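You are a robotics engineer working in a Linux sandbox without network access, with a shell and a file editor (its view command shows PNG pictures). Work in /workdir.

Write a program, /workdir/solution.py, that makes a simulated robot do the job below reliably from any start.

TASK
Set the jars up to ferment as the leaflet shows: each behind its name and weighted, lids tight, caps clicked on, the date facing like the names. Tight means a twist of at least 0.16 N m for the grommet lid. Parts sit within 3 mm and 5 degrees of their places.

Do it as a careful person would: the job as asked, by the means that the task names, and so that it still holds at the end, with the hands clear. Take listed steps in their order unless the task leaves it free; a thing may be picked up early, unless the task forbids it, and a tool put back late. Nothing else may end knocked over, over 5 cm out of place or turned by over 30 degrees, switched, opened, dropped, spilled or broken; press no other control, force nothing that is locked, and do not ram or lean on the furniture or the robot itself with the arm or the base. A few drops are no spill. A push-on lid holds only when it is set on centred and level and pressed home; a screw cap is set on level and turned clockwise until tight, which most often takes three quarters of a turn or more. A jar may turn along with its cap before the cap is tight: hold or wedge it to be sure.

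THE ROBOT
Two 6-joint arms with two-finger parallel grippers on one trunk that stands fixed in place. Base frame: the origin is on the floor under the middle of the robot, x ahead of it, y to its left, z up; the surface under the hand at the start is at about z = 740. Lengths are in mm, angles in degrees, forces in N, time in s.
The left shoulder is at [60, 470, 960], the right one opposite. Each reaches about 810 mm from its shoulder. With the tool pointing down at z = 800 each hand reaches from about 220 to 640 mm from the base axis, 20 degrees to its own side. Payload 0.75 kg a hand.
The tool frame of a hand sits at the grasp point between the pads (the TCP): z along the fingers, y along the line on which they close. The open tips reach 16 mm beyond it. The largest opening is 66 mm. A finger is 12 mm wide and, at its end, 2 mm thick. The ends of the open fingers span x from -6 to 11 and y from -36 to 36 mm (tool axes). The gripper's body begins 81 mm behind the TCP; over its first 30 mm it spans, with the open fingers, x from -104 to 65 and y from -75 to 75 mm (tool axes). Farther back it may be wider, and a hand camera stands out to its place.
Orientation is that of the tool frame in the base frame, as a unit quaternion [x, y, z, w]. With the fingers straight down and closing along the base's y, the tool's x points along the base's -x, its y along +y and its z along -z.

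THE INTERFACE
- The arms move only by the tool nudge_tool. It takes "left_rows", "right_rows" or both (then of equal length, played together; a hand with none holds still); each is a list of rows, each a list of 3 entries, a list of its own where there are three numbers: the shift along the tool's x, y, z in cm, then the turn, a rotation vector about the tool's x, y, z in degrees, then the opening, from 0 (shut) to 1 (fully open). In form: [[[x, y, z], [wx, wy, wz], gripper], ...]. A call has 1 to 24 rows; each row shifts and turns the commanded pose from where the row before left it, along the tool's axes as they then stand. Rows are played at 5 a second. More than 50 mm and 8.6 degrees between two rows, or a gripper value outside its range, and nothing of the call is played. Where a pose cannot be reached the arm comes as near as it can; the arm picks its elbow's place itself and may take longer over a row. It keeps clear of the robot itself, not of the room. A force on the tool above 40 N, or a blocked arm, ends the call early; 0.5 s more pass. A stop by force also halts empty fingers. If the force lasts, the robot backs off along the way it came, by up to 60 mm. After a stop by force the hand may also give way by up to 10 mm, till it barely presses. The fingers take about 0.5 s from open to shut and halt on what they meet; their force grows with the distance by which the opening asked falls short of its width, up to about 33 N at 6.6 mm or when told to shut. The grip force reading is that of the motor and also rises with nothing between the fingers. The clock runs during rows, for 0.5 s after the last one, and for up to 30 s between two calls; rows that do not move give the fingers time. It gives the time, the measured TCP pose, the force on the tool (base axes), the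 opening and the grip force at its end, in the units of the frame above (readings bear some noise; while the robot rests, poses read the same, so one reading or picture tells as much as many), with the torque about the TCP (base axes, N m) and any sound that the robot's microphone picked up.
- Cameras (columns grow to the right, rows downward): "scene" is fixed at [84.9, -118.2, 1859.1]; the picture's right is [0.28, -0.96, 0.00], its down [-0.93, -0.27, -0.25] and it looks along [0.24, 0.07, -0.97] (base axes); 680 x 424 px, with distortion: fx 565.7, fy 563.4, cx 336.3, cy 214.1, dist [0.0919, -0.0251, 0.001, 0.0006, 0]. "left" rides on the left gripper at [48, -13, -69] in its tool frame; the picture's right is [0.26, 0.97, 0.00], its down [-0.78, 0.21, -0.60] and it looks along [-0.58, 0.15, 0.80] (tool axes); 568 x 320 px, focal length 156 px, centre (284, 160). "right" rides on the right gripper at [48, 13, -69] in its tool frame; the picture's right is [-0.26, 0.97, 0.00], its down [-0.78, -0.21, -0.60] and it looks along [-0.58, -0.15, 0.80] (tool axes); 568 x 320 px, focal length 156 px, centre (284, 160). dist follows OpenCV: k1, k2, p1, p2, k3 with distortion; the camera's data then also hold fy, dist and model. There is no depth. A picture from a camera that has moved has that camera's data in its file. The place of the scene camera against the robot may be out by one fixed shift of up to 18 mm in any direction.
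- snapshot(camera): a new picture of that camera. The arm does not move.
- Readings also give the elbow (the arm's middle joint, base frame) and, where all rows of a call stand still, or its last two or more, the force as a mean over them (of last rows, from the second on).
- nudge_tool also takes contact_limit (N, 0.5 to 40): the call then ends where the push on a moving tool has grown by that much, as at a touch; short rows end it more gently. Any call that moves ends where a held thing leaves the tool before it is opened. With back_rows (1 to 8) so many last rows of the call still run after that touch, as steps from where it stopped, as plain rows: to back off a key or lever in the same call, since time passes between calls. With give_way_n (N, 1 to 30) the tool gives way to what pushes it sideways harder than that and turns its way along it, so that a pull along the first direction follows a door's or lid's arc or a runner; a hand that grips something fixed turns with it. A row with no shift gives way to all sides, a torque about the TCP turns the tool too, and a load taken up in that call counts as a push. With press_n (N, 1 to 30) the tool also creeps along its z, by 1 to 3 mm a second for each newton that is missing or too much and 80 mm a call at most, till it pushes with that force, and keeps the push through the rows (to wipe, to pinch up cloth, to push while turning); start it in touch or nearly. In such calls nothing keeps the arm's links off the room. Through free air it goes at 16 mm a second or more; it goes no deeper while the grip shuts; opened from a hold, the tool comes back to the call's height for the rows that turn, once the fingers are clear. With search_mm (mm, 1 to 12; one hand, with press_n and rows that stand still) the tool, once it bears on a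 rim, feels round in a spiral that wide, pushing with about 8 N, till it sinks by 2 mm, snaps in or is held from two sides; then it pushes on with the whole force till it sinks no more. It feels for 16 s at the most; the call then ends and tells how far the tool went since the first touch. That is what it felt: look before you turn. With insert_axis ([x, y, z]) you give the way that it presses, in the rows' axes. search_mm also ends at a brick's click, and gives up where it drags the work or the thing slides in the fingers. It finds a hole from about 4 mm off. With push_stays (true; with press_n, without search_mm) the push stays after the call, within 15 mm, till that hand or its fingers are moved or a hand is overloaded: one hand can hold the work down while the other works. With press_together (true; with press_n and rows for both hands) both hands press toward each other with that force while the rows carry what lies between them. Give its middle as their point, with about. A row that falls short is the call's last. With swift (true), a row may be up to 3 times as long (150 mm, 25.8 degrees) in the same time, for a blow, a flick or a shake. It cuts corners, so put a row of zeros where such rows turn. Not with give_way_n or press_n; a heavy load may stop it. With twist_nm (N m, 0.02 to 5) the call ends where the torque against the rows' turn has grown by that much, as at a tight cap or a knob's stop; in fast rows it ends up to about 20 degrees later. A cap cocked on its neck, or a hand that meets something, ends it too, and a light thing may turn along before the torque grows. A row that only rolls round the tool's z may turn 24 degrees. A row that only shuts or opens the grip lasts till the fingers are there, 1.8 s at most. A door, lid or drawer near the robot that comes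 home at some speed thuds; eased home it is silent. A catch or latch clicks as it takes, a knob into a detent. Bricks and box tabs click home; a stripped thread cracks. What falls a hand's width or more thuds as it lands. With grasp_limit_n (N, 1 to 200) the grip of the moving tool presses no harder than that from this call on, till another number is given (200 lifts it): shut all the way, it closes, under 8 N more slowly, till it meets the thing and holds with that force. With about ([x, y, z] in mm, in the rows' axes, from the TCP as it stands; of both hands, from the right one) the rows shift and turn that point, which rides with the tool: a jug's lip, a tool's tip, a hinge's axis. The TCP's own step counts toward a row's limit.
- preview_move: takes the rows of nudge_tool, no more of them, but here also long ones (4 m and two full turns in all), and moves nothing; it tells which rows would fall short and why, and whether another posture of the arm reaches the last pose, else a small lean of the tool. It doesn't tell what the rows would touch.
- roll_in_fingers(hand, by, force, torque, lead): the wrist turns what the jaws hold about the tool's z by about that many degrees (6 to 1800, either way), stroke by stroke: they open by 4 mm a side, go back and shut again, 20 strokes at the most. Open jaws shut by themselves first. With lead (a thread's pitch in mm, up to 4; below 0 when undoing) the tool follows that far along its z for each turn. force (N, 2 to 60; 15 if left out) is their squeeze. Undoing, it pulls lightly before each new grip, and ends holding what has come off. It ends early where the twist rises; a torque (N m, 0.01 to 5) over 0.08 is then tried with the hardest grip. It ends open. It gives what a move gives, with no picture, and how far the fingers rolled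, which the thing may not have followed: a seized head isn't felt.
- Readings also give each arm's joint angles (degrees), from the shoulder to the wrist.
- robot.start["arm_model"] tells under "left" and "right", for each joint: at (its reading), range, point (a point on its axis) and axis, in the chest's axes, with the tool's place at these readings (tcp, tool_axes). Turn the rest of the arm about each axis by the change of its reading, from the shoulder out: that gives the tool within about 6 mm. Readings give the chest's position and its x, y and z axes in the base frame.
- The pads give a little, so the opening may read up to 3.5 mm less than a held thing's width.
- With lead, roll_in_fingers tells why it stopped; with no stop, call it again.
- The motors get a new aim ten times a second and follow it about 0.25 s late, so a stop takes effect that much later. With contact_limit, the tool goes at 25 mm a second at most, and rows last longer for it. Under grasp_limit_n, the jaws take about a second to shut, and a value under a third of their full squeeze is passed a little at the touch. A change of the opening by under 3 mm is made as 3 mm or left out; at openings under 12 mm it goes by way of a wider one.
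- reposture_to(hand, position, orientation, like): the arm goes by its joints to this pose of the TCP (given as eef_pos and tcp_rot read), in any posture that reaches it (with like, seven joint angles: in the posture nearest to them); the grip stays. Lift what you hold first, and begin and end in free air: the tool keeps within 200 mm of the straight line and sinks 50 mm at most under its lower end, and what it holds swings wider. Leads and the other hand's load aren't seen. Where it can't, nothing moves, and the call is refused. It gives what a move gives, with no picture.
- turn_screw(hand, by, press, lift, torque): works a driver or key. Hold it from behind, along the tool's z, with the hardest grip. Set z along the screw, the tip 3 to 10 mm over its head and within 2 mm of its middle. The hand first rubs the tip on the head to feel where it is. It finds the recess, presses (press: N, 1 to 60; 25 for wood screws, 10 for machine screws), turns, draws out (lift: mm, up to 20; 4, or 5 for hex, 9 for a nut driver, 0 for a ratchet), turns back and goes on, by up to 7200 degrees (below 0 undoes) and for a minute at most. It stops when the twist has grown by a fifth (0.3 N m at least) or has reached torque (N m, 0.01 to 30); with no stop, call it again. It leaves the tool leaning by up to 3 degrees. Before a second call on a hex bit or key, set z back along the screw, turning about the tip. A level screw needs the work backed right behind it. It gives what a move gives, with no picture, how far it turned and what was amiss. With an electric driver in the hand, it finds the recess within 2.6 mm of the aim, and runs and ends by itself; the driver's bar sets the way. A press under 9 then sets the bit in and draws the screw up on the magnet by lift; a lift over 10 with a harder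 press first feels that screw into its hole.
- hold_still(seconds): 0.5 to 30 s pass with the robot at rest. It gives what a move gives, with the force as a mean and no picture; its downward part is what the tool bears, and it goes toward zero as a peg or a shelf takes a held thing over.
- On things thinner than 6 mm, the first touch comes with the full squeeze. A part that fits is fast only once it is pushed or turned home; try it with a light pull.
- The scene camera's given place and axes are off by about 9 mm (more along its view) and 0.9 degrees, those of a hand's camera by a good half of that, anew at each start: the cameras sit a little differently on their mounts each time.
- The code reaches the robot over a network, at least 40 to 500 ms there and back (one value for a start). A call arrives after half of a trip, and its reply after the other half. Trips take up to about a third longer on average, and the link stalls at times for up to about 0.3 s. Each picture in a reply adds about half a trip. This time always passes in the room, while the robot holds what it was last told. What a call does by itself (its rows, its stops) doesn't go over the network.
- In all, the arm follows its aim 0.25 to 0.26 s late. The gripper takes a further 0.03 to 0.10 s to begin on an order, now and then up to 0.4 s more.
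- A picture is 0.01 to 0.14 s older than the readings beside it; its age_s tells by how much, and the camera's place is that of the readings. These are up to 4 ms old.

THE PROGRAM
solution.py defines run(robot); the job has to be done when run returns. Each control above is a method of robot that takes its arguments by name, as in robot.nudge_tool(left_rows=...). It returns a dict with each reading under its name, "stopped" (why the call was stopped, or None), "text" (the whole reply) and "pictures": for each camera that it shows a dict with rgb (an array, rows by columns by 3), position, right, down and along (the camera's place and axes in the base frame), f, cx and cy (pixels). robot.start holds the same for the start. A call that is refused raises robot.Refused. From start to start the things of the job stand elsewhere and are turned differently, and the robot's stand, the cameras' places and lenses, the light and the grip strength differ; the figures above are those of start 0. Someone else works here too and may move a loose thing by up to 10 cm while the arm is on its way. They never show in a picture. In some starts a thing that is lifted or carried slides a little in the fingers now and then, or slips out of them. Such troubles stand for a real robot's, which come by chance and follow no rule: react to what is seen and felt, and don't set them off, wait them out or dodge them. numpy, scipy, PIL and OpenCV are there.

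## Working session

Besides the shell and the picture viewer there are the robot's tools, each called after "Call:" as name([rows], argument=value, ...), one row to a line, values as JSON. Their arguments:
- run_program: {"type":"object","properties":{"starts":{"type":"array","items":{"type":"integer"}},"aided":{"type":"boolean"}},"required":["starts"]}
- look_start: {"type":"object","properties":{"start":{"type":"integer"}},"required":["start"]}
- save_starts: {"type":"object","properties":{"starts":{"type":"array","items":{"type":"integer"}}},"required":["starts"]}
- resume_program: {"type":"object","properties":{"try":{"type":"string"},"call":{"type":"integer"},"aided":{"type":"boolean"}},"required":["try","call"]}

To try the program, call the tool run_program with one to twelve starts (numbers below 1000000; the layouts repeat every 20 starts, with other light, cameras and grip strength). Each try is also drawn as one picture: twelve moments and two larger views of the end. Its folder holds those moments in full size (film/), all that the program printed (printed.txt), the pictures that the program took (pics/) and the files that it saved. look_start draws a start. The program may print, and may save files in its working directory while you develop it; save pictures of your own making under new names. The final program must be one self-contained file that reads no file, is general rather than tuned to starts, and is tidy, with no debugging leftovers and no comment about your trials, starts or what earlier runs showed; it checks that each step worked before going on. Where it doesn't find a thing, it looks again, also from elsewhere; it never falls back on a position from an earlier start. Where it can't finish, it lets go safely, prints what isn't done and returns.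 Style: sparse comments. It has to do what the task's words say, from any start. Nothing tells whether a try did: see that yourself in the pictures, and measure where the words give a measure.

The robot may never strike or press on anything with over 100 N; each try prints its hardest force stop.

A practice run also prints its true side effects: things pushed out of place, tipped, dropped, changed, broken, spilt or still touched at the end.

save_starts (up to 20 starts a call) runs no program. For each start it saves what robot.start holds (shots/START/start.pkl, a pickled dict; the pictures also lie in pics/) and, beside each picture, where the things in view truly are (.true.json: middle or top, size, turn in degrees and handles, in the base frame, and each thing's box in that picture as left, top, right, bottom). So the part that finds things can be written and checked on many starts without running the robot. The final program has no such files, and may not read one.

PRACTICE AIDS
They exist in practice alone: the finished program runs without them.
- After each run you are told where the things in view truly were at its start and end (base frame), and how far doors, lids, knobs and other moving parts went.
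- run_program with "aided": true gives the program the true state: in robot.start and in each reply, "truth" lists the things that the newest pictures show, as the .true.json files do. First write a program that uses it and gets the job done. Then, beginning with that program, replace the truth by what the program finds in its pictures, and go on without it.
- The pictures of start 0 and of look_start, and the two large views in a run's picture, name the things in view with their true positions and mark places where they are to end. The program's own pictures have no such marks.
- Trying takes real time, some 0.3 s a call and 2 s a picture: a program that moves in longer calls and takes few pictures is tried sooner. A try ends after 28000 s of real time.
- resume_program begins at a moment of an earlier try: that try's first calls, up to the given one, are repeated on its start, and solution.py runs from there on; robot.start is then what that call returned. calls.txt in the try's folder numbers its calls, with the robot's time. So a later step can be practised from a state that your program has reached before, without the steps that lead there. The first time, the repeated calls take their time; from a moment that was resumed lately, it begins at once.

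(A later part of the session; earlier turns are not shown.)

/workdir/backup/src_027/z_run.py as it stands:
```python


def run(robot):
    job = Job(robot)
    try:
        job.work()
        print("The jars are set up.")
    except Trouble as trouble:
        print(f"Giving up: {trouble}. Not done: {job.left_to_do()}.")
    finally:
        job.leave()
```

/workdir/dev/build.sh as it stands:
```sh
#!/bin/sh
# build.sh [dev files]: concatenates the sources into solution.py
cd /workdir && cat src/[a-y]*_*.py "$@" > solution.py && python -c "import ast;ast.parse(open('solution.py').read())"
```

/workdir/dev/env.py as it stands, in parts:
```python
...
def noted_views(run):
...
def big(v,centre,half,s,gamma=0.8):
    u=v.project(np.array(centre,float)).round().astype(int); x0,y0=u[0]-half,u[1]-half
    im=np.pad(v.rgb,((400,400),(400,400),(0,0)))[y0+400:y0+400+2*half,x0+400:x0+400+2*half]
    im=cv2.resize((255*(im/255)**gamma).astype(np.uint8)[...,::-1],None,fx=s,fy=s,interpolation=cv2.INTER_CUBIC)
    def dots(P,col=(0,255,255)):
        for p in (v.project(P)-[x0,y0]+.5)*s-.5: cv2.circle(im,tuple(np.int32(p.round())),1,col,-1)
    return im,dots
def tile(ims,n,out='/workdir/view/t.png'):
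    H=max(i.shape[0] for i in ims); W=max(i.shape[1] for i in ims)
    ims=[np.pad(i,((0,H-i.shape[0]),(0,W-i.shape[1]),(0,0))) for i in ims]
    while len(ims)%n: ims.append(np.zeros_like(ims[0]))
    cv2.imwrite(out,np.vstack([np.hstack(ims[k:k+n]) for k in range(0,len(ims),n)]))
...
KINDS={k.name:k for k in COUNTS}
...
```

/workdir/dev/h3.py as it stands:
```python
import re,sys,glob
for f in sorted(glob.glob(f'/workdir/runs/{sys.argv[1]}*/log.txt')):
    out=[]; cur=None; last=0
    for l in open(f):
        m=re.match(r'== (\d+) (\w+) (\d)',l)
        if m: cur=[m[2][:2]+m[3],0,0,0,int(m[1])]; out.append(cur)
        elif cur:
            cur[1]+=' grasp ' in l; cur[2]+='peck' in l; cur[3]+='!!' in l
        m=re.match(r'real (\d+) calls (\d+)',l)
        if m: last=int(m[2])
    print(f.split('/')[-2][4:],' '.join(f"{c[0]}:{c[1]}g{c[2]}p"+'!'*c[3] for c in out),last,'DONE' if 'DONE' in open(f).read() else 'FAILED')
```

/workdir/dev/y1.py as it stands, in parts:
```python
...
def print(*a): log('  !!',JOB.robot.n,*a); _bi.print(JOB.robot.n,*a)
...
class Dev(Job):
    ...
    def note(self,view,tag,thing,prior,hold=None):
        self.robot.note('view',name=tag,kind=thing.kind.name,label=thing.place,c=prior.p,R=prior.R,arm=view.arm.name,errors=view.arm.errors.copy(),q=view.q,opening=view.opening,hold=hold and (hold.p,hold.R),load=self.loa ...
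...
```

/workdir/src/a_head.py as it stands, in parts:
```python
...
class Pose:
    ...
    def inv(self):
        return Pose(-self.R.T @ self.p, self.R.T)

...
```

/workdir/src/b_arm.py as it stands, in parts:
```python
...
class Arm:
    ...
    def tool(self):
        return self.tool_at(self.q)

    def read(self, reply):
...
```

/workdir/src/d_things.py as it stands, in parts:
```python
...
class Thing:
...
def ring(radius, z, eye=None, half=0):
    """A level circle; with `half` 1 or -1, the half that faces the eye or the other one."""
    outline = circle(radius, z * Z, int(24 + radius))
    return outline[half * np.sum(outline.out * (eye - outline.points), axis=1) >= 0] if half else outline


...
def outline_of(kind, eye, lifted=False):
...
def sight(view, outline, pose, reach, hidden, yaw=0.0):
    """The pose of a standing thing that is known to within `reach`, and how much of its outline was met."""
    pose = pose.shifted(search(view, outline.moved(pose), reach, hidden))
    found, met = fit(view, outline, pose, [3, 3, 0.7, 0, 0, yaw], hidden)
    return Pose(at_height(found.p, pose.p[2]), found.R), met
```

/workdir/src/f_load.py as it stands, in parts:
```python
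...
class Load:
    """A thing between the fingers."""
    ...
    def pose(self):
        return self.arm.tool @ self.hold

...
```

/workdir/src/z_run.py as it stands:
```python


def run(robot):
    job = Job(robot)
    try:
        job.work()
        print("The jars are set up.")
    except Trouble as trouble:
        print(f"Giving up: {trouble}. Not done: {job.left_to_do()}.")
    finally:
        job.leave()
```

```bash
cd /workdir; mkdir -p backup; cp -r src backup/src_027; dev/build.sh src/z_run.py; cp solution.py backup/solution_027.py; python dev/h3.py 027; grep -h real runs/027*/log.txt | tr '\n' ' '; grep -h twists runs/027*/log.txt | sed -E 's/.* ([^ ]+ [^ ]+ [^ ]+ [^ ]+)$/\1/'
```

```text
start33 sl3:1g3p ja2:1g1p ja1:2g1p! ja0:1g1p we2:1g1p we1:1g1p we0:1g1p li2:3g16p li1:3g1p li0:2g1p ai0:1g130p!!! ai1:1g1p ai2:1g1p ca0:4g2p! ca1:2g37p!! ca2:1g2p 2042 DONE
start41 sl3:1g1p ja2:2g1p ja1:1g1p ja0:1g1p we2:2g1p we1:2g1p we0:1g1p li2:2g5p li1:3g4p li0:3g1p ai0:1g1p ai1:1g4p ai2:1g2p ca0:1g1p ca1:1g1p ca2:1g3p 823 DONE
start44 sl3:1g1p ja2:2g1p ja1:1g1p ja0:1g1p we2:2g1p we1:1g1p we0:1g1p li2:2g1p li1:3g1p li0:3g2p ai0:1g2p ai1:1g7p ai2:1g2p ca0:1g2p ca1:1g2p ca2:1g1p 803 DONE
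start49 sl3:1g7p ja2:2g1p ja1:2g1p ja0:1g1p we2:1g1p we1:2g1p we0:1g1p li2:2g10p li1:2g3p li0:3g8p ai0:1g1p ai1:1g1p ai2:1g1p ca0:1g1p ca1:1g1p ca2:1g3p 875 DONE
start51 sl3:1g1p ja2:1g1p ja1:1g1p ja0:2g1p! we2:1g1p we1:1g1p we0:1g1p li2:2g2p li1:3g2p li0:3g1p ai0:1g8p ai1:1g1p ai2:1g1p ca0:2g1p ca1:1g8p ca2:1g4p 880 DONE
start54 sl3:1g1p ja2:2g1p ja1:1g1p ja0:1g1p we2:2g1p we1:1g1p we0:1g1p li2:2g1p li1:2g1p li0:2g1p ai0:1g2p ai1:1g1p ai2:1g1p ca0:1g1p ca1:1g2p ca2:1g2p 700 DONE
start55 sl3:1g19p ja2:2g1p ja1:3g1p! ja0:1g1p we2:2g1p we1:2g1p we0:1g1p li2:2g1p li1:3g3p li0:4g1p ai0:1g1p ai1:1g1p ai2:1g1p ca0:1g1p ca1:1g1p ca2:1g5p 963 DONE
start60 sl3:1g1p ja2:1g1p ja1:1g1p ja0:1g1p we2:1g1p we1:1g1p we0:1g1p li2:2g8p li1:3g1p! li0:3g1p ai0:1g1p ai1:1g3p ai2:1g1p ca0:2g2p ca1:1g3p ca2:1g1p 757 DONE
start68 sl3:1g1p ja2:2g1p ja1:1g1p ja0:1g1p we2:2g1p we1:1g1p we0:1g1p li2:2g1p li1:2g1p li0:2g2p ai0:1g4p ai1:1g1p ai2:1g1p ca0:1g2p ca1:1g1p ca2:1g1p 708 DONE
start76 sl3:1g1p ja2:2g1p ja1:1g1p ja0:1g1p we2:2g1p we1:1g1p we0:1g1p li2:2g1p li1:3g19p li0:3g1p ai0:1g1p ai1:1g4p ai2:1g1p ca0:1g1p ca1:1g1p ca2:1g5p 845 DONE
real 3938 calls 2042 real 1648 calls 823 real 1475 calls 803 real 1665 calls 875 real 1734 calls 880 real 1568 calls 700 real 1777 calls 963 real 1425 calls 757 real 1642 calls 708 real 1649 calls 845 8/160:0.10/0 8/192:0.10/0 8/224:0.37/-0 8/234:0.40/-0
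8/160:0.04/1 8/192:0.09/0 8/224:0.32/-1 8/234:0.29/-1
8/160:0.06/1 8/192:0.08/0 8/224:0.39/-0 8/234:0.47/-0
8/224:0.32/-0 8/234:0.24/-0 8/266:0.31/-1 8/276:0.37/-1
8/160:0.08/1 8/192:0.13/1 8/224:0.31/2 8/234:0.32/1
8/160:0.06/1 8/192:0.07/0 8/224:0.32/-0 8/234:0.31/-1
8/192:0.11/1 8/224:0.23/0 8/256:0.34/-1 8/266:0.30/-2
8/160:0.09/-2 8/192:0.10/-4 8/224:0.34/-4 8/234:0.29/-4
8/160:0.11/1 8/192:0.12/0 8/224:0.39/-1 8/234:0.41/-1
8/160:0.09/1 8/192:0.12/-1 8/224:0.36/-2 8/234:0.36/-2
8/192:0.11/-1 8/224:0.23/-2 8/256:0.27/-3 8/266:0.29/-3
8/160:0.09/1 8/192:0.15/-0 8/224:0.34/-2 8/234:0.29/-2
8/160:0.10/-1 8/192:0.10/-1 8/224:0.36/-2 8/234:0.30/-2
8/192:0.10/1 8/224:0.16/-0 8/256:0.27/-2 8/266:0.28/-2
8/160:0.07/0 8/192:0.08/-1 8/224:0.31/-1 8/234:0.27/-1
8/160:0.12/-1 8/192:0.08/-1 8/224:0.39/-2 8/234:0.37/-2
8/160:0.10/0 8/192:0.09/-0 8/224:0.33/-1 8/234:0.41/-1
8/160:0.08/-1 8/192:0.09/-1 8/224:0.36/-2 8/234:0.37/-2
8/160:0.10/-1 8/192:0.11/-2 8/224:0.37/-3 8/234:0.32/-3
8/160:0.10/-1 8/192:0.07/-2 8/224:0.31/-2 8/234:0.32/-2
8/288:0.20/-2 8/320:0.23/-2 11/32:0.34/0 11/42:0.28/-0
8/160:0.04/0 8/192:0.10/-1 8/224:0.27/-1 8/234:0.27/-1
8/160:0.10/1 8/192:0.10/1 8/224:0.27/0 8/234:0.38/-0
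8/160:0.07/1 8/192:0.12/1 8/224:0.27/0 8/234:0.38/-0
8/160:0.13/1 8/192:0.13/1 8/224:0.40/0 8/234:0.35/0
8/160:0.07/-1 8/192:0.12/-1 8/224:0.37/-1 8/234:0.36/-1
8/160:0.05/1 8/192:0.06/1 8/224:0.31/0 8/234:0.33/0
8/192:0.10/0 8/224:0.17/-0 8/256:0.33/-1 8/266:0.29/-1
8/160:0.08/1 8/192:0.08/1 8/224:0.27/-0 8/234:0.29/-1
8/160:0.08/1 8/192:0.17/1 8/224:0.29/0 8/234:0.40/0
```

View /workdir/runs/027_start33/film.png

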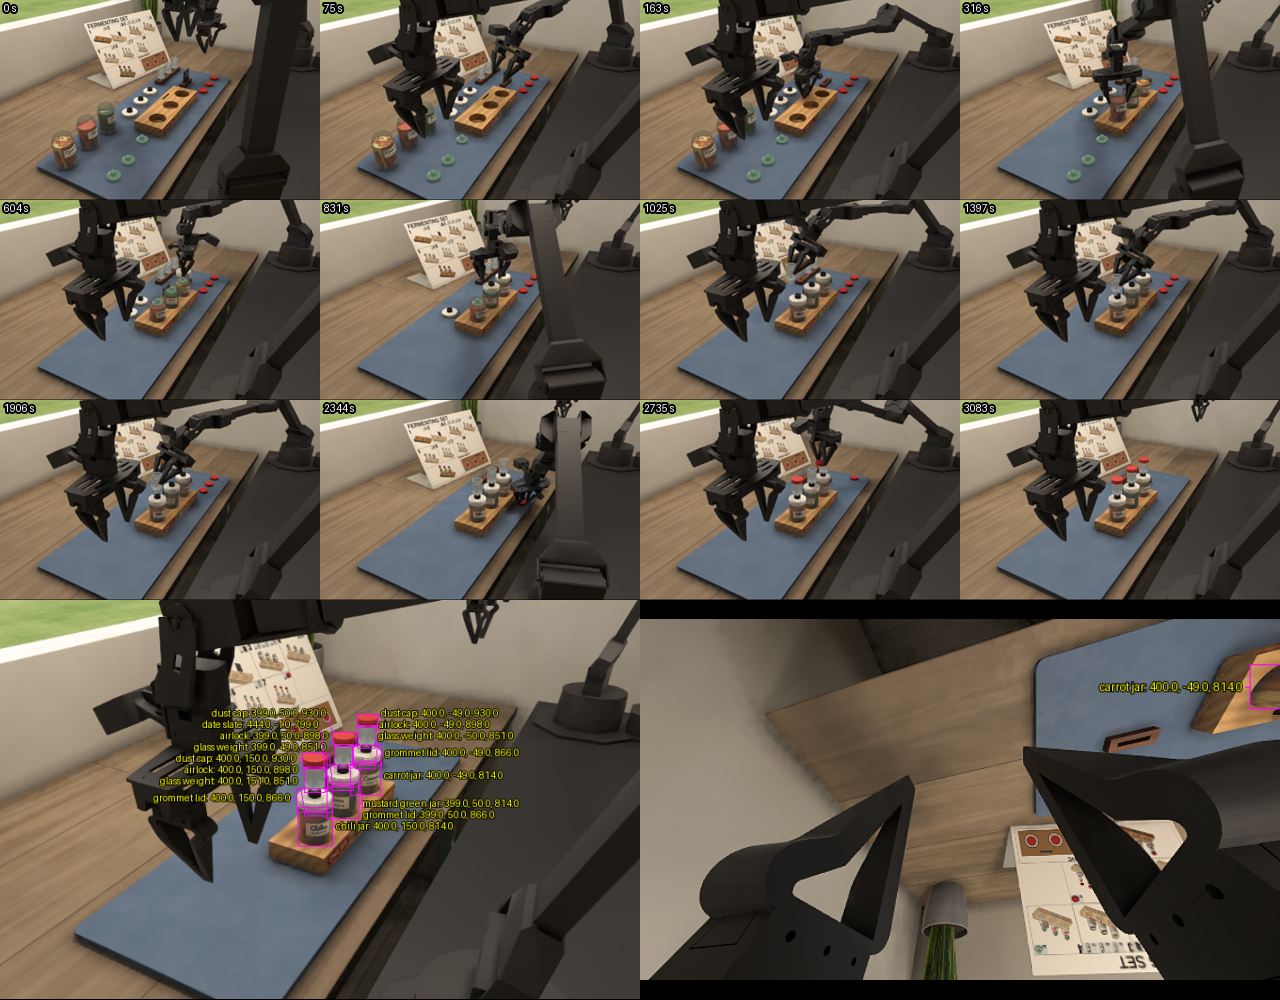

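```bash
cd /workdir; awk '/== .* airlock 0/,/== .* airlock 1/' runs/027_start33/log.txt | cut -c1-150 | (head -42; echo ...; tail -22)
```

```text
== 627 airlock 0
  627 grasp airlock right lean 40 at [ 549.4 -171.7  758. ] to [395.  146.6 864.8] trim [ 0.1  0.8  0.8 -0.5  0.4  0. ]
   632 locate airlock 0.76 moved [-0.2 -0.1] e-t [-1.1 -0.   0. ] tilt 0
   634 locate airlock 0.67 moved [ 0.1 -0.2] e-t [-1.  -0.2  0. ] tilt 0
   hold [28.9  0.  46.5] open 30.9
   641 held True shift [-0.4 -0.2 -1.5] turn [-0.2  0.2 -0. ] e-t [ 0.3 -1.7 -0.9] tilt 3 est 0.9
   641 locate lid 0.98 moved [0.9 1.5] e-t [ 1.2  1.7 -0.4] tilt 0
    peck False [ 1.5  0.2 -0.5] F 6.5 push 0.0
    peck False [ 0.1  1.6 -0.9] F 5.2 push 0.0
    peck False [-0.1  1.6 -0.9] F 5.9 push 0.0
   663 held True shift [0.  0.  0.1] turn [-0.  -0.1  0. ] e-t [ 0.4 -1.8 -0.6] tilt 3 est 0.2
   663 locate lid 0.97 moved [ 0.3 -0.1] e-t [ 1.5  1.6 -0.4] tilt 0
    peck False [ 0.5 -0.6 -0.8] F 8.4 push 0.0
    peck False [ 0.3 -0.5 -1. ] F 8.8 push 0.0
    peck False [ 0.1 -0.1 -1. ] F 7.6 push 0.0
   686 held True shift [ 0.2 -0.   0. ] turn [-0.1 -0.3  0. ] e-t [ 0.3 -1.7 -0. ] tilt 3 est 0.2
   686 locate lid 0.95 moved [ 0.5 -0.5] e-t [ 2.   1.1 -0.4] tilt 0
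    peck False [ 0.3 -0.9 -1. ] F 5.5 push 0.0
    peck False [ 1.3 -1.1 -0.9] F 4.8 push 0.0
    peck False [ 2.7 -0.8 -0.8] F 6.3 push 0.0
   706 held True shift [-0.1 -0.   0. ] turn [-0.  0. -0.] e-t [-0.2 -1.3 -0.2] tilt 3 est 0.2
   706 locate lid 0.94 moved [-0.2  0.3] e-t [ 1.8  1.4 -0.4] tilt 0
    peck False [-0.7  1.6 -0.8] F 4.8 push 0.0
    peck False [-0.2  1.2 -0.8] F 4.7 push 0.0
    peck False [ 0.6  1.4 -0.8] F 5.5 push 0.0
   727 held True shift [ 0. -0.  0.] turn [ 0.  0. -0.] e-t [ 0.4 -0.5 -2. ] tilt 2 est 0.2
   727 locate lid 0.97 moved [-0.2  0.3] e-t [ 1.5  1.7 -0.4] tilt 0
    peck False [ 2.   1.7 -0.7] F 5.7 push 0.0
    peck False [ 0.9  1.4 -0.4] F 9.1 push 0.0
    peck False [ 1.2  1.5 -0.6] F 8.1 push 0.0
   744 held True shift [-0.1  0.2 -0. ] turn [ 0.2  0.2 -0. ] e-t [ 0.7 -1.6 -1.1] tilt 3 est 0.4
   744 locate lid 0.95 moved [0.2 0.5] e-t [ 1.7  1.2 -0.4] tilt 0
    peck False [ 1.3  0.6 -1. ] F 5.3 push 0.0
    peck False [ 1.4  0.6 -0.7] F 5.3 push 0.0
    peck False [ 0.8 -0.2 -0.9] F 5.1 push 0.0
   761 held True shift [-0.1  0.1  0. ] turn [ 0.2  0.2 -0. ] e-t [ 0.4 -1.6 -0.5] tilt 3 est 0.3
   761 locate lid 0.93 moved [ 0.1 -0.9] e-t [ 1.8  0.3 -0.4] tilt 0
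    peck False [ 1.5 -0.1 -0.7] F 6.7 push 0.0
    peck False [ 1.   0.4 -0.9] F 5.0 push 0.0
    peck False [ 2.1  0.4 -0.7] F 8.3 push 0.0
   781 held True shift [-0.1  0.1  0.1] turn [ 0.2  0.1 -0. ] e-t [-0.1 -1.5 -0. ] tilt 3 est 0.4
   781 locate lid 0.93 moved [-0.   0.2] e-t [ 0.8  0.5 -0.4] tilt 0
...
   1395 locate lid 0.98 moved [-0.2  0.7] e-t [ 0.7  0.6 -0.4] tilt 0
    peck False [-0.2  0.6 -0.7] F 5.6 push 0.0
    peck False [ 0.6  1.  -0.7] F 5.8 push 0.0
    peck False [ 0.2  0.4 -0.7] F 4.6 push 0.0
   1412 held True shift [-0.2 -0.   0. ] turn [-0.   0.2 -0. ] e-t [ 0.1 -2.2 -1. ] tilt 2 est 0.5
   1412 locate lid 0.99 moved [0.3 0.2] e-t [ 1.   0.8 -0.4] tilt 0
    peck False [-0.   0.1 -1. ] F 5.3 push 0.0
    peck False [ 0.2  0.8 -0.8] F 7.6 push 0.0
    peck False [-1.   1.6 -0.8] F 5.7 push 0.0
   1430 held True shift [ 2.9  0.2 -0.5] turn [ 0.4 -2.7 -0. ] e-t [ 1.7 -1.1 -0.3] tilt 2 est 2.6
   1430 locate lid 0.96 moved [-0.1 -1. ] e-t [ 0.9 -0.3 -0.4] tilt 0
    peck False [-0.3  0.3 -1.3] F 6.5 push 0.0
    peck False [ 0.9  0.4 -1.1] F 9.1 push 0.0
    peck False [ 0.3  0.8 -1.2] F 4.8 push 0.0
   1451 held True shift [-0.1  0.1 -0. ] turn [ 0.2  0.3 -0. ] e-t [ 0.7 -1.1 -1.5] tilt 1 est 0.1
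   1451 locate lid 0.95 moved [0.1 0.4] e-t [ 1.1  0.1 -0.4] tilt 0
    peck True [-1.7 -0.1 -6.7] F 0.5 push -1.5
   1460 held True shift [-1.5  0.2 -1.2] turn [ 0.2  4.5 -0. ] e-t [ 1.  -0.4 -3.1] tilt 1 est 5.0
   1460 seated [-0.5 -0.7 -0.5] F [-2.9 -5.2  4.4] e-t [ 0.5 -1.7 -1.7] tilt 1
   let go at [-0.5 -0.7 -0.5] F [-2.9 -5.2  4.4]
   1464 locate airlock 0.76 moved [ 0.3 -1.4] e-t [ 1.2 -0.8 -0.2] tilt 0
== 1464 airlock 1
```

```bash
cd /workdir; awk '/== .* cap 0/,/== .* cap 2/' runs/027_start33/log.txt | grep -v press | cut -c1-150 | awk '/peck/{n++; if(n>12 && n%4) next} {print}' | head -100
```

```text
== 1520 cap 0
  1520 grasp cap right lean 25 at [ 350.1 -170.2  754. ] to [317.4 -73.5 754. ] trim [ 0.3  2.1 -1.5 -0.6  1.3  0.3]
   1524 locate cap 0.93 moved [ 0.7 -2.1] e-t [ 0.6 -0.9  0. ] tilt 0
   1528 locate cap 0.97 moved [ 0. -0.] e-t [ 0.6 -0.9  0. ] tilt 0
  !! 1552 the fingers did not get round the cap.
  SEEK 1554 cap [ 350.9 -172.4  754. ]
  -> [ 349.5 -172.   754. ] e-t [-0.8 -0.5  0. ] tilt 0
  1563 grasp cap right lean 25 at [ 349.5 -172.   754. ] to [317.4 -73.5 754. ] trim [ 0.9  2.1 -0.4 -3.  -1.4  3. ]
   1567 locate cap 0.97 moved [ 1.3 -0.5] e-t [ 0.5 -1.   0. ] tilt 0
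   1572 locate cap 0.98 moved [0.2 0.1] e-t [ 0.6 -0.9  0. ] tilt 0
   hold [ 5.7  0.  20.3] open 36.7
   1601 held True shift [-0.5 -0.   1.4] turn [-0.3 -1.1 -0. ] e-t [-1.1 -0.9  1.2] tilt 1 est 1.8
   let go at [2.1 2.3 1.6] F [-2.  -2.2  6.7]
   1610 locate cap 0.98 moved [-0.3  0.5] e-t [-1.  -0.1  0. ] tilt 0
  1610 grasp cap left lean 25 at [319.4 -71.6 754. ] to [515.7 106.3 754. ] trim [-0.1  0.6  0.3 -0.   1.2 -0.4]
   1616 locate cap 0.93 moved [-0.8  1.9] e-t [-1.8  1.7  0. ] tilt 0
   1618 locate cap 0.97 moved [-0.2  0.2] e-t [-2.   1.9  0. ] tilt 0
   hold [ 3.4  0.  19. ] open 36.4
   1627 held True shift [ 0.6 -0.3 -0.6] turn [-0.2 -1.3 -0. ] e-t [-0.5  1.4  1.5] tilt 1 est 1.6
   let go at [-1.2 -0.5  1.3] F [-4.1  2.9  7.6]
   1636 locate cap 0.98 moved [0.3 0.5] e-t [0.1 2.  0. ] tilt 0
  1636 grasp cap left lean 0 at [514.8 106.3 754. ] to [396.9 147.6 924.8] trim [-0.2  0.7  0.5 -0.4  0.8 -0.1]
   1639 locate cap 0.95 moved [-0.8 -1.2] e-t [-0.7  0.8  0. ] tilt 0
   1642 locate cap 0.90 moved [-0.1  0.1] e-t [-0.8  1.   0. ] tilt 0
   hold [ 0.1  0.  20. ] open 37.1
   1649 held True shift [ 0.6 -0.3  3. ] turn [ 0.2  0.1 -0. ] e-t [-1.9 -0.2  1. ] tilt 1 est 0.2
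   1649 locate airlock 0.86 moved [-1.3  1.1] e-t [-0.1  0.3 -0.2] tilt 0
    peck False [ 1.5 -0.7  0.6] F 11.3 push 0.0
    peck True [ 0.1 -1.2 -5. ] F 3.5 push -1.5
   1659 seated [ 0.3 -1.7  0.6] F [ 0.6 -0.6  8.1] e-t [-1.8  0.5  0.4] tilt 3
   let go at [-0.3 -0.3 -0.9] F [-0.5  0.1  6. ]
   1668 locate cap 0.93 moved [-0.1  0.5] e-t [-0.9  0.8  0.8] tilt 0
== 1668 cap 1
  1668 grasp cap right lean 15 at [ 350.2 -246.1  754. ] to [395.2  46.9 924.8] trim [ 0.2  1.4 -0.6 -0.3  1.2  0.1]
   1672 locate cap 1.00 moved [-0.1 -0.4] e-t [-0.1  0.   0. ] tilt 0
   1677 locate cap 0.95 moved [0.2 0.1] e-t [0.1 0.1 0. ] tilt 0
   hold [ 1.7  0.  20.2] open 36.7
   1687 held True shift [0.6 0.  0.5] turn [ 0.1 -0.4 -0. ] e-t [ 1.6 -0.6 -1.2] tilt 1 est 1.3
   1687 locate airlock 0.86 moved [0.8 0.8] e-t [ 1.4 -0.8 -0.2] tilt 0
    peck False [-1.1  0.8  0.2] F 5.5 push 0.0
    peck False [-4.9  0.1 -0.8] F 2.3 push 0.0
    peck False [-5.1  0.3 -2.9] F 1.2 push 0.0
   1711 held True shift [1.1 0.  1.3] turn [ -0.3 -11.3  -0. ] e-t [ 1.6 -0.6  0.3] tilt 12 est 10.8
   1711 locate airlock 0.87 moved [-0.1 -0.3] e-t [ 1.2 -0.1 -0.2] tilt 0
    peck False [-35.7   0.4  -4.5] F 0.2 push -3.0
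    peck False [-36.3  -0.1  -7.1] F -0.8 push -1.5
    peck False [-35.6   0.3  -9.8] F -0.91 push -1.5
   1732 held True shift [ 0.3  0.  -0.5] turn [-0.1 -0.7 -0. ] e-t [ 1.7 -0.5  0.5] tilt 0 est 0.8
   1732 locate airlock 1.00 moved [0.6 1. ] e-t [ 1.8  0.9 -0.2] tilt 0
    peck False [-41.   -0.1 -14.7] F -0.7 push -1.5
    peck False [-39.4   0.   -3.9] F -1.07 push -1.5
    peck False [-38.1  -0.1  -4.4] F 0.6 push -1.5
   1752 held True shift [-0.2 -0.2  0.2] turn [-0.2  0.1 -0. ] e-t [ 1.5 -0.2  1. ] tilt 1 est 1.5
   1752 locate airlock 0.98 moved [0.3 0.2] e-t [ 2.1  1.  -0.2] tilt 0
    peck False [-39.7   0.5  -8.4] F 0.1 push -1.5
   1772 held True shift [-0. -0. -0.] turn [-0.2  0.2  0. ] e-t [ 1.5 -0.4  1.4] tilt 1 est 1.4
   1772 locate airlock 0.91 moved [-0.3 -0.4] e-t [ 1.8  0.6 -0.2] tilt 0
    peck False [-35.6  -0.3 -17.2] F 0.65 push -1.5
   1793 held True shift [ 0.5  0.2 -0.5] turn [ 0.1 -0.7  0. ] e-t [1.6 0.  0.1] tilt 1 est 0.9
   1793 locate airlock 0.93 moved [0.3 0.6] e-t [ 2.1  1.2 -0.2] tilt 0
    peck False [-40.5  -0.8 -12.6] F 1.2 push -3.0
   1815 held True shift [-0.1  0.1  0.2] turn [-0.1  0.1 -0. ] e-t [2.9 0.  0.1] tilt 1 est 1.3
   1815 locate airlock 0.98 moved [0.4 0.5] e-t [ 2.6  1.7 -0.2] tilt 0
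   1836 held True shift [-0.2 -0.2  0.2] turn [-0.   0.4 -0. ] e-t [ 1.8 -0.5  1.8] tilt 1 est 1.5
   1836 locate airlock 0.90 moved [ 0.1 -0.1] e-t [ 2.7  1.7 -0.2] tilt 0
    peck False [-38.1   0.9 -15.9] F 0.6 push -1.5
   1857 held True shift [-0.3 -0.   0.3] turn [-0.1  0.6 -0. ] e-t [ 2.3 -0.2  1.5] tilt 1 est 2.5
   1857 locate airlock 0.96 moved [-0.4 -0.2] e-t [ 2.3  1.5 -0.2] tilt 0
    peck False [-31.5   0.1  -6.6] F 4.43 push -1.5
   1876 held True shift [ 1.4 -0.1  2.7] turn [ 0.  -5.3  0. ] e-t [ 1.7 -0.   2.7] tilt 31 est 5.1
   1876 locate airlock 0.00 moved [0. 0.] e-t [ 2.3  0.5 -0.2] tilt 0
  !! 1876 the cap and its seat are not in sight.
   1880 held True shift [0.2 0.6 0.7] turn [  0.2 -16.4  -0.2] e-t [ 1.  -1.4  3. ] tilt 25 est 15.5
   1880 locate airlock 0.94 moved [-0.2 -0.1] e-t [ 2.1  0.4 -0.2] tilt 0
    peck False [-109.5   -0.2   -7.1] F 0.3 push -1.5
   1903 held True shift [ 0.9 -0.2 -1.4] turn [-0.5 -3.7 -0. ] e-t [ 2.2 -0.3  3.9] tilt 9 est 2.4
   1903 locate airlock 0.88 moved [0.9 0. ] e-t [ 3.   0.4 -0.2] tilt 0
   1927 held True shift [ 0.5 -0.3 -1.3] turn [-0.1 -0.5 -0. ] e-t [2.7 0.1 2.1] tilt 6 est 0.9
   1927 locate airlock 0.88 moved [-1.3 -0.6] e-t [ 1.7 -0.2 -0.2] tilt 0
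    peck False [-121.5    0.9   -9.2] F -0.5 push -1.5
   1952 held True shift [ 0.1 -0.1 -0. ] turn [-0.1 -0.4 -0. ] e-t [ 2.5 -0.6  1.6] tilt 6 est 0.8
   1952 locate airlock 0.90 moved [-0.2 -0.7] e-t [ 1.5 -0.9 -0.2] tilt 0
  !! 1954 the right arm cannot get there.
   1959 held True shift [ 0.1 -0.   0.1] turn [-0.1 -0.5 -0. ] e-t [-0.3 -0.7  0.9] tilt 5 est 0.2
   let go at [0.7 2.  2.5] F [-1.8 -1.4  6.3]
   1968 locate cap 1.00 moved [ 0.6 -0. ] e-t [0.5 0.1 0. ] tilt 0
  1968 grasp cap right lean 15 at [ 351.7 -244.5  754. ] to [396.1  47.6 924.8] trim [ 0.8  2.3 -0.6 -0.3  0.4  1.4]
   1971 locate cap 0.97 moved [-0.3 -0. ] e-t [0.1 0.  0. ] tilt 0
   1974 locate cap 0.95 moved [0.1 0.3] e-t [0.2 0.3 0. ] tilt 0
   hold [ 1.3  0.  20.4] open 36.4
   1981 held True shift [0.6 0.1 0.6] turn [-0.  -0.4 -0. ] e-t [ 1.1 -0.4 -1.3] tilt 2 est 1.8
   1981 locate airlock 0.87 moved [0.1 0. ] e-t [ 1.6 -0.9 -0.2] tilt 0
   1993 seated [-1.  -2.7  0.9] F [0.7 1.  1.4] e-t [ 0.6 -0.6 -0.3] tilt 1
   let go at [ 1.4  4.  -1. ] F [3.8 5.2 0.9]
   2007 locate cap 0.98 moved [-1.4 -3.6] e-t [ 1.7 -0.6  0.8] tilt 0
== 2007 cap 2
```

```bash
cd /workdir; awk '/== .* slate/,/== .* jar 2/' runs/027_start55/log.txt | cut -c1-130 | awk '/peck/{printf "%s %s %s %s %s|",$2,$3,$4,$5,$6; next}{print}' | cut -c1-260; echo; awk '/== .* lid 1/,/twists/' runs/027_start76/log.txt | cut -c1-130 | awk '/peck/{printf "%s %s %s %s %s|",$2,$3,$4,$5,$6; next}{print}'| cut -c1-260 | grep -v press | tail -28;  echo; awk '/== .* lid 2/,/seated/' runs/027_start33/log.txt | cut -c1-130 | awk '/peck/{printf "%s %s %s %s %s|",$2,$3,$4,$5,$6; next}{print}'| cut -c1-260 | tail -16
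```

```text
== 57 slate 3
  57 grasp slate right lean 0 at [ 453.7 -355.   754. ] to [ 448.2 -149.9  764. ] trim [ 0.   0.7  0.6 -0.4  0.2  0. ]
   60 locate slate 0.95 moved [-0.1  0.6] e-t [0.2 0.5 0. ] tilt 0
   62 locate slate 0.90 moved [-0.4 -0.5] e-t [-0.2  0.   0. ] tilt 0
   hold [-0.7  0.  52.3] open 48.6
   69 held True shift [ 1.2 -0.3 -1.2] turn [-0.5 -0.6  0.1] e-t [0.9 0.1 0.6] tilt 1 est 1.5
   69 caddy 1.00 [-0.4 -0.2] 0.0
False [0.5 1.1 0.3] F|False [1.2 1.2 0.2] F|False [0.5 0.6 0. ]|   84 held True shift [-3.8  0.4 -3.2] turn [0.9 6.1 1. ] e-t [ 0.8  0.  -3.6] tilt 2 est 6.6
   84 caddy 1.00 [-0.3 -0.3] 0.0
False [ 0.1 -1. -3.|False [-0.2 -1.1 -3. ]|False [-1.1 -1. -3.3] F|   101 held True shift [-1.1  0.4 -1. ] turn [1.2 1.8 1.2] e-t [ 1.2 -1.1 -3.9] tilt 4 est 2.2
   101 caddy 0.98 [-0.6 -0.1] 0.0
True [-1. -1.6 -3.5] F|   114 held True shift [-0.8  0.4 -0.2] turn [1.4 1.  1.5] e-t [ 0.8 -1.  -4. ] tilt 6 est 1.8
   114 caddy 1.00 [-0.2 -0.3] 0.1
True [-0.1 0.5 -3.4] F|   127 held True shift [-1.5  0.2 -0.7] turn [0.5 2.8 0.4] e-t [ 1.6 -0.6 -3.7] tilt 6 est 2.6
   127 caddy 0.98 [-1. -1.] 0.1
True [-1.4 -1.4 -4.3] F|   142 held True shift [ 3.9 -0.5  5.6] turn [-0.8 -8.3 -1.2] e-t [ 0.9 -1.5  0.6] tilt 9 est 8.6
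   142 caddy 1.00 [-0.2 -0.3] 0.1
False [0.6 0.5 1. ]|False [-0.3 0.7 -1.6] F|False [-0.5 1.3 -1.2] F|   157 held True shift [ 0.3 -0.1  0.1] turn [-0.4 -0.3 -0.9] e-t [ 1. -2. -0.] tilt 3 est 0.6
   157 caddy 1.00 [-0.  -0.1] 0.0
False [ 0.2 -1.2 -1.6]|False [-0.3 -1. -1.1] F|False [ 0.3 -1.2 -2.1]|   172 held True shift [-4.9 -0.2 -1. ] turn [-0.5  4.6  0.3] e-t [-1.9 -1.8 -1. ] tilt 2 est 5.1
   172 caddy 1.00 [-0.7 -0.2] -0.0
False [ 0.7 0.6 -0.5]|False [ 1.2 0.4 -0.8]|False [ 0.2 0.8 -0.7]|   189 held True shift [ 5.9 -0.4  0.5] turn [-0.6 -5.  -1.1] e-t [ 1.3 -1.6 -0.8] tilt 5 est 5.0
   189 caddy 1.00 [-0.4 -0.4] 0.0
True [-0.7 -0.4 -4.1] F|   201 held True shift [-1.7 -0.3 -0.9] turn [-0.4  2.   0.4] e-t [ 0.2 -1.7 -1.4] tilt 1 est 2.1
   201 seated [ 1.  -0.1 -0.5] F [ 0.9 -1.2 11.4] e-t [ 0.6 -1.5 -0.5] tilt 1
   let go at [ 1.  -0.1 -0.5] F [ 0.9 -1.2 11.4]
   205 locate slate 0.98 moved [-0.8  0.7] e-t [-0.3  0.2  0. ] tilt 0
== 205 jar 2

  386 grasp lid right lean 0 at [ 448.1 -124.1  754. ] to [303.  -99.9 858.3] trim [-0.4  0.9  0.4  0.1  0.4 -0.6]
   389 locate lid 0.80 moved [ 0.1 -0.1] e-t [0.7 1.6 0.5] tilt 0
   391 locate lid 0.86 moved [-0.1 -0. ] e-t [0.5 1.5 0.5] tilt 0
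   hold [-0.3  0.  20.9] open 54.8
   399 held True shift [-0.1 -0.   1.6] turn [-0.2 -0.4 -0. ] e-t [-1.3  0.1 -0.1] tilt 1 est 0.4
   399 locate jar1 0.54 moved [-1.1 -1. ] e-t [-0.3 -1.3  0. ] tilt 0
False [1.1 0.6 0.3] F|False [0.9 0.4 0.3] F|False [ 0.8 -0.1 0.3]|   414 held True shift [ 0.  -0.   0.1] turn [-0.2 -0.2 -0. ] e-t [-1.4 -0.4  0.9] tilt 0 est 0.2
   414 locate jar1 0.47 moved [-0.1 -0.2] e-t [-0.4 -1.5  0. ] tilt 0
False [ 0.8 -0.1 0.3]|False [ 0.7 -0.4 0.3]|False [ 0.4 -0.2 0.4]|   431 held True shift [ 0.1 -0.  -0. ] turn [-0.1 -0.1 -0. ] e-t [-1.8 -0.3  0.6] tilt 0 est 0.1
   431 locate jar1 0.53 moved [0.  0.5] e-t [-0.4 -1.   0. ] tilt 0
False [ 0.5 -0.7 0.4]|False [ 0.7 -0.6 0.3]|False [ 0.6 -0.6 0.3]|   446 held True shift [-0.  -0.1  0.1] turn [-0.3 -0.1 -0. ] e-t [-2.  -0.3  0.2] tilt 1 est 0.3
   446 locate jar1 0.50 moved [-0.1  0.2] e-t [-0.4 -0.8  0. ] tilt 0
False [-0.1 0.6 0.4] F|False [-0. 0.9 0.4] F|False [-0.1 0.3 0.3] F|   463 held True shift [0. 0. 0.] turn [0.1 0.1 0. ] e-t [-1.8 -0.4  0.4] tilt 1 est 0.4
   463 locate jar1 0.47 moved [0.1 0. ] e-t [-0.3 -0.8  0. ] tilt 0
False [2.3 1. 0.1] F|False [1.4 0.7 0.4] F|False [1.5 0.5 0.4] F|   479 held True shift [ 0.1 -0.1 -0. ] turn [-0.2  0.  -0. ] e-t [-1.8 -0.1  0.9] tilt 0 est 0.5
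   479 locate jar1 0.52 moved [-0.   0.2] e-t [-0.3 -1.6  0. ] tilt 0
False [1.5 0.6 0.1] F|False [ 1.4 -0.1 0.2]|False [1.6 0.2 0.4] F|   496 held True shift [ 0. -0.  0.] turn [-0.1 -0.2 -0. ] e-t [-1.7 -0.   0.6] tilt 1 est 0.1
   496 locate jar1 0.48 moved [-0.1  0.2] e-t [-0.5 -1.4  0. ] tilt 0
True [-0.5 0. -4.4] F|   503 seated [-0.2  0.7  0.3] F [-2.  -0.7  9.7] e-t [-1.6  0.3  0.1] tilt 0
   let go at [ 0.1 -0.1  0.5] F [0.4 0.5 2.6]
   514 locate lid 0.92 moved [1.6 0.1] e-t [-0.8 -0.4  0.2] tilt 0
  514 grasp lid right lean 0 at [303.4 -99.9 854.7] to [303.  -99.9 858.3] trim [-0.5  0.3  0.8  0.4  0.3 -0.8]
   519 locate lid 0.92 moved [ 0.1 -0.2] e-t [-0.7 -0.6  0.2] tilt 0
   521 locate lid 0.93 moved [-0.4 -0.2] e-t [-1.1 -0.8  0.2] tilt 0
   hold [ 0.1  0.  20.2] open 54.0
   let go at [-1.1  0.5 -2.9] F [-2.9 -0.4  5.3]
   543 locate lid 0.85 moved [1.5 0.4] e-t [-0.5  0.2 -0.4] tilt 0
   twists 4/80:0.06/6 4/160:0.06/5 4/240:0.06/4 4/320:0.06/3 8/32:0.10/3 8/64:0.09/2 8/96:0.05/1 8/128:0.06/1 8/160:0.08/1 8/192:0

   321 locate lid 0.90 moved [-0.4  0.2] e-t [0.3 0.  0.5] tilt 0
   323 locate lid 0.91 moved [ 0.  -0.2] e-t [ 0.3 -0.1  0.5] tilt 0
   hold [-0.8  0.  19.4] open 54.7
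   331 held True shift [ 0.  -0.1 -1. ] turn [ 0.2 -0.2 -0. ] e-t [ 0.6 -0.4 -0.7] tilt 2 est 1.4
   331 locate jar2 0.77 moved [0.8 0.7] e-t [-0.7  0.8  0. ] tilt 0
False [ 0.2 0.4 -1.1]|False [ 0.6 0.1 -1.1]|False [-0.2 -0.1 -1.1] F|   351 held True shift [0.2 0.  0.2] turn [ 0.2 -1.1 -0. ] e-t [ 0.5 -0.5  0.5] tilt 1 est 0.9
   351 locate jar2 0.76 moved [0.  0.4] e-t [-0.7  1.2  0. ] tilt 0
False [-0.4 0.5 -0.7] F|False [ 0.5 0.4 -1.|False [ 0.5 0.6 -1.1]|   372 held True shift [0.2 0.1 0. ] turn [ 0.4 -0.6 -0. ] e-t [ 0.9 -0.5 -0.5] tilt 1 est 0.7
   372 locate jar2 0.71 moved [ 0.2 -0.2] e-t [-0.5  1.   0. ] tilt 0
False [ 0. 0.6 -1.|False [-0.1 0.6 -1.1] F|False [ 0. 0.8 -1.1]|   390 held True shift [0.  0.1 0.1] turn [ 0.2 -0.2  0. ] e-t [ 0.5 -1.2 -1. ] tilt 1 est 0.6
   390 locate jar2 0.62 moved [ 0.1 -0.1] e-t [-0.4  0.9  0. ] tilt 0
False [ 0.4 0. -0.9]|False [ 0.4 -0. -0.7]|False [ 1. 0.2 -0.8]|   408 held True shift [ 0.2 -0.2  0.1] turn [-0.4 -1.  -0. ] e-t [ 0.3 -1.2  0.7] tilt 1 est 1.5
   408 locate jar2 0.78 moved [-0.2 -0.1] e-t [-0.6  0.9  0. ] tilt 0
False [ 0.2 0.1 -0.7]|False [-0.4 0.2 -0.9] F|False [ 0.2 0.2 -0.8]|   424 held True shift [ 0.  -0.   0.1] turn [-0.  -0.3  0. ] e-t [ 1.4 -1.2  0.6] tilt 1 est 0.1
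   424 locate jar2 0.74 moved [ 0.1 -0. ] e-t [-0.5  0.8  0. ] tilt 0
True [-0.9 -0.1 -5.2] F|   432 seated [ 1.7 -1.7 -0.6] F [ 0.8 -0.3 11. ] e-t [ 0.2 -0.8 -0.8] tilt 0
```

```bash
cd /workdir; cat > dev/h7.py <<'EOF'
exec(open('/workdir/dev/env.py').read())
run=sys.argv[1]; ns=list(map(int,sys.argv[2:])); start,V=noted_views(run); ims=[]
for v in V:
    if v.n in ns and v.note['name']=='held':
        kind=KINDS[v.note['kind']]; l=Load(v.arm,Thing(kind,None),Pose(*v.note['hold'])); l.sight(v); pose=v.tool@l.hold
        im,dots=big(v,pose@[0,0,kind.height/3],70,4); ims.append(im.copy())
        dots(pose@outline_of(kind,pose.inv()@v.camera.p,True).points); dots(pose@ring(4.7,0).points,(0,0,255)); ims.append(im)
tile(ims,2)
EOF
python dev/h7.py 027_start33 641 1469 1470 1471 1472 1473 1474 1475 1476 1477 1478 1479; grep -A6 "airlock 1" runs/027_start33/log.txt | cut -c1-140
```

```text
== 1464 airlock 1
  1464 grasp airlock right lean 20 at [ 549.3 -241.   758. ] to [392.8  47.8 864.8] trim [ 0.3  2.6 -2.4 -1.   2.   0.6]
   1468 locate airlock 0.91 moved [-0.  -1.1] e-t [-0.9 -0.3  0. ] tilt 0
   1470 locate airlock 0.91 moved [-0.2 -0.1] e-t [-1.1 -0.4  0. ] tilt 0
   hold [16.5  0.  54.9] open 30.3
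   1477 held True shift [ 3.7  0.1 -1.7] turn [ 0.1 -2.3  0. ] e-t [ 2.1  0.4 -0.1] tilt 2 est 2.6
   1477 locate lid 0.95 moved [1.7 0. ] e-t [ 0.9  0.4 -0.4] tilt 0
--
   1732 locate airlock 1.00 moved [0.6 1. ] e-t [ 1.8  0.9 -0.2] tilt 0
    peck False [-41.   -0.1 -14.7] F -0.7 push -1.5
    peck False [-39.4   0.   -3.9] F -1.07 push -1.5
    peck False [-38.1  -0.1  -4.4] F 0.6 push -1.5
   1752 held True shift [-0.2 -0.2  0.2] turn [-0.2  0.1 -0. ] e-t [ 1.5 -0.2  1. ] tilt 1 est 1.5
   1752 locate airlock 0.98 moved [0.3 0.2] e-t [ 2.1  1.  -0.2] tilt 0
    peck False [-39.7   0.5  -8.4] F 0.1 push -1.5
```

View /workdir/view/t.png

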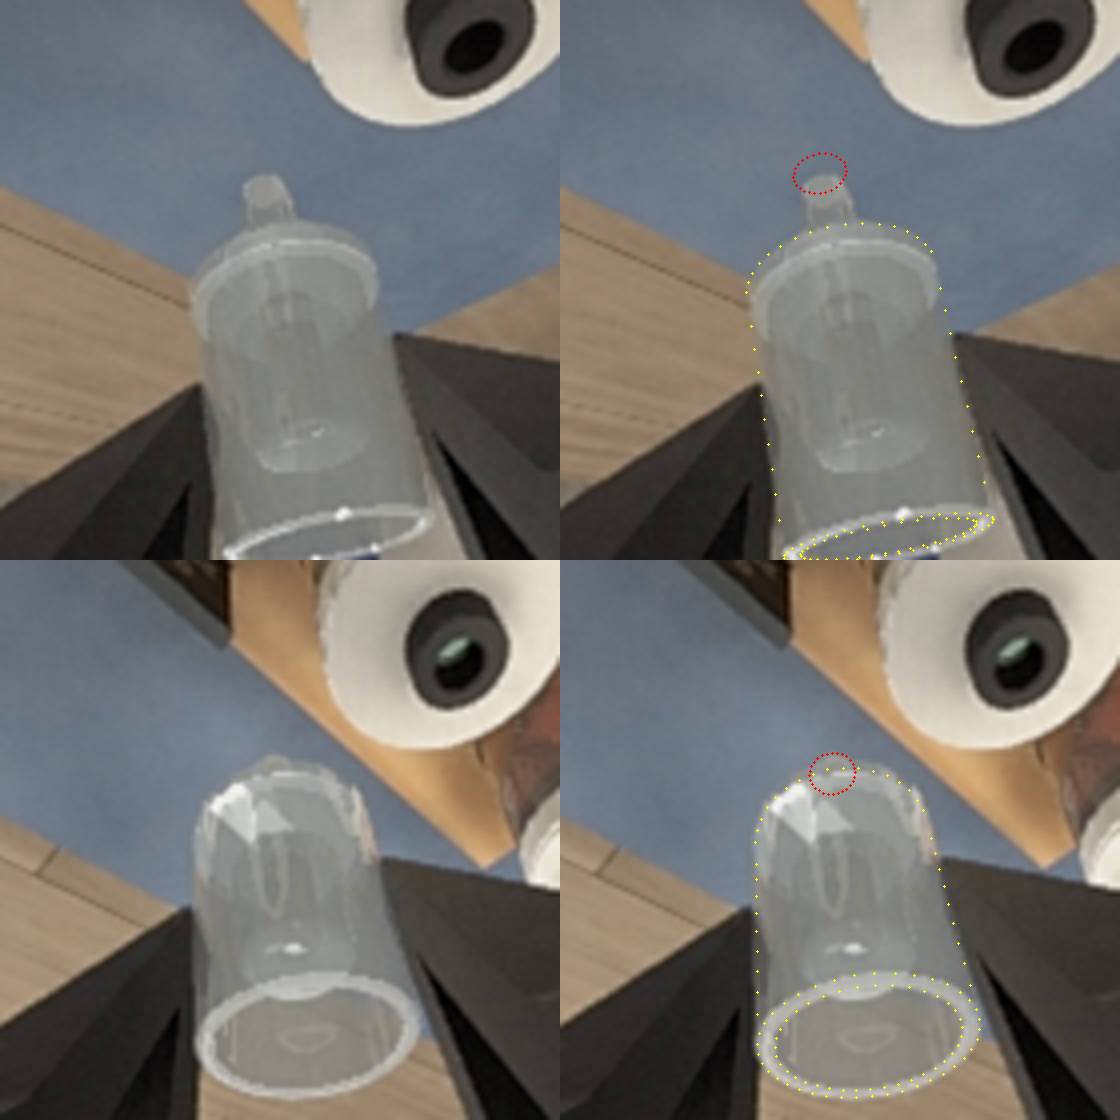

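```bash
cd /workdir; cat > dev/h8.py <<'EOF'
import re,sys,glob,numpy as np
np.set_printoptions(precision=2,suppress=True)
R={}
for f in sorted(sum((glob.glob(f'/workdir/runs/{p}*/log.txt') for p in sys.argv[1:]),[])):
    for l in open(f):
        m=re.match(r'\s+\d+ grasp ([a-z]+)\d? (\w+) lean (\d+)',l)
        if m: kind,arm,lean=m[1],m[2],int(m[3]); first=True
        m=re.match(r'\s+peck (\w+) \[(.*)\] F (\S+)',l)
        if m and lean<35:
            v=np.array(m[2].split(),float)
            if abs(v[:2]).max()<8: R.setdefault((kind,arm),[]).append([m[1]=='True',*v,float(m[3]),first])
            first=False
for k,r in sorted(R.items()):
    r=np.array(r); t=r[r[:,0]==1]; n=r[r[:,0]==0]
    print(k,'first-peck',r[r[:,5]==1,0].mean().round(2),'in',len(t),t[:,1:4].mean(0),t[:,1:4].std(0),'| miss',len(n),*( (n[:,1:4].mean(0),n[:,1:4].std(0)) if len(n) else ()))
EOF
python dev/h8.py 026 027; python dev/h7.py 027_start55 69 84 142
```

```text
('airlock', 'right') first-peck 0.66 in 29 [-1.31  0.07 -5.49] [0.78 0.43 1.44] | miss 28 [ 0.88 -0.15 -0.28] [1.   0.66 1.11]
('cap', 'left') first-peck 0.33 in 3 [-1.1  -0.57 -4.77] [1.07 0.53 0.95] | miss 2 [ 1.3  -0.05  0.4 ] [0.2  0.65 0.2 ]
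('cap', 'right') first-peck 0.5 in 27 [-1.02  0.3  -4.97] [0.93 0.51 0.75] | miss 33 [ 0.2   0.18 -0.5 ] [1.62 0.49 0.75]
('jar', 'left') first-peck 1.0 in 21 [-1.58  0.14 -6.11] [0.55 0.54 1.44] | miss 0
('jar', 'right') first-peck 1.0 in 9 [-1.26  0.24 -4.57] [0.23 0.45 0.76] | miss 0
('lid', 'left') first-peck 0.64 in 11 [-0.59  0.11 -4.3 ] [0.72 0.41 0.61] | miss 10 [ 1.43 -0.16 -0.05] [0.52 0.36 0.31]
('lid', 'right') first-peck 0.53 in 19 [-1.03  0.18 -4.73] [0.57 0.56 0.61] | miss 61 [ 0.46  0.11 -0.56] [0.71 0.46 0.72]
('slate', 'right') first-peck 0.67 in 21 [-0.55 -0.67 -4.46] [0.57 0.52 1.04] | miss 29 [ 0.11  0.31 -1.  ] [0.69 0.84 0.94]
('weight', 'left') first-peck 1.0 in 20 [-1.37 -0.24 -5.88] [1.05 0.66 1.8 ] | miss 0
('weight', 'right') first-peck 1.0 in 10 [-2.12  0.15 -4.94] [0.71 0.48 0.78] | miss 0
```

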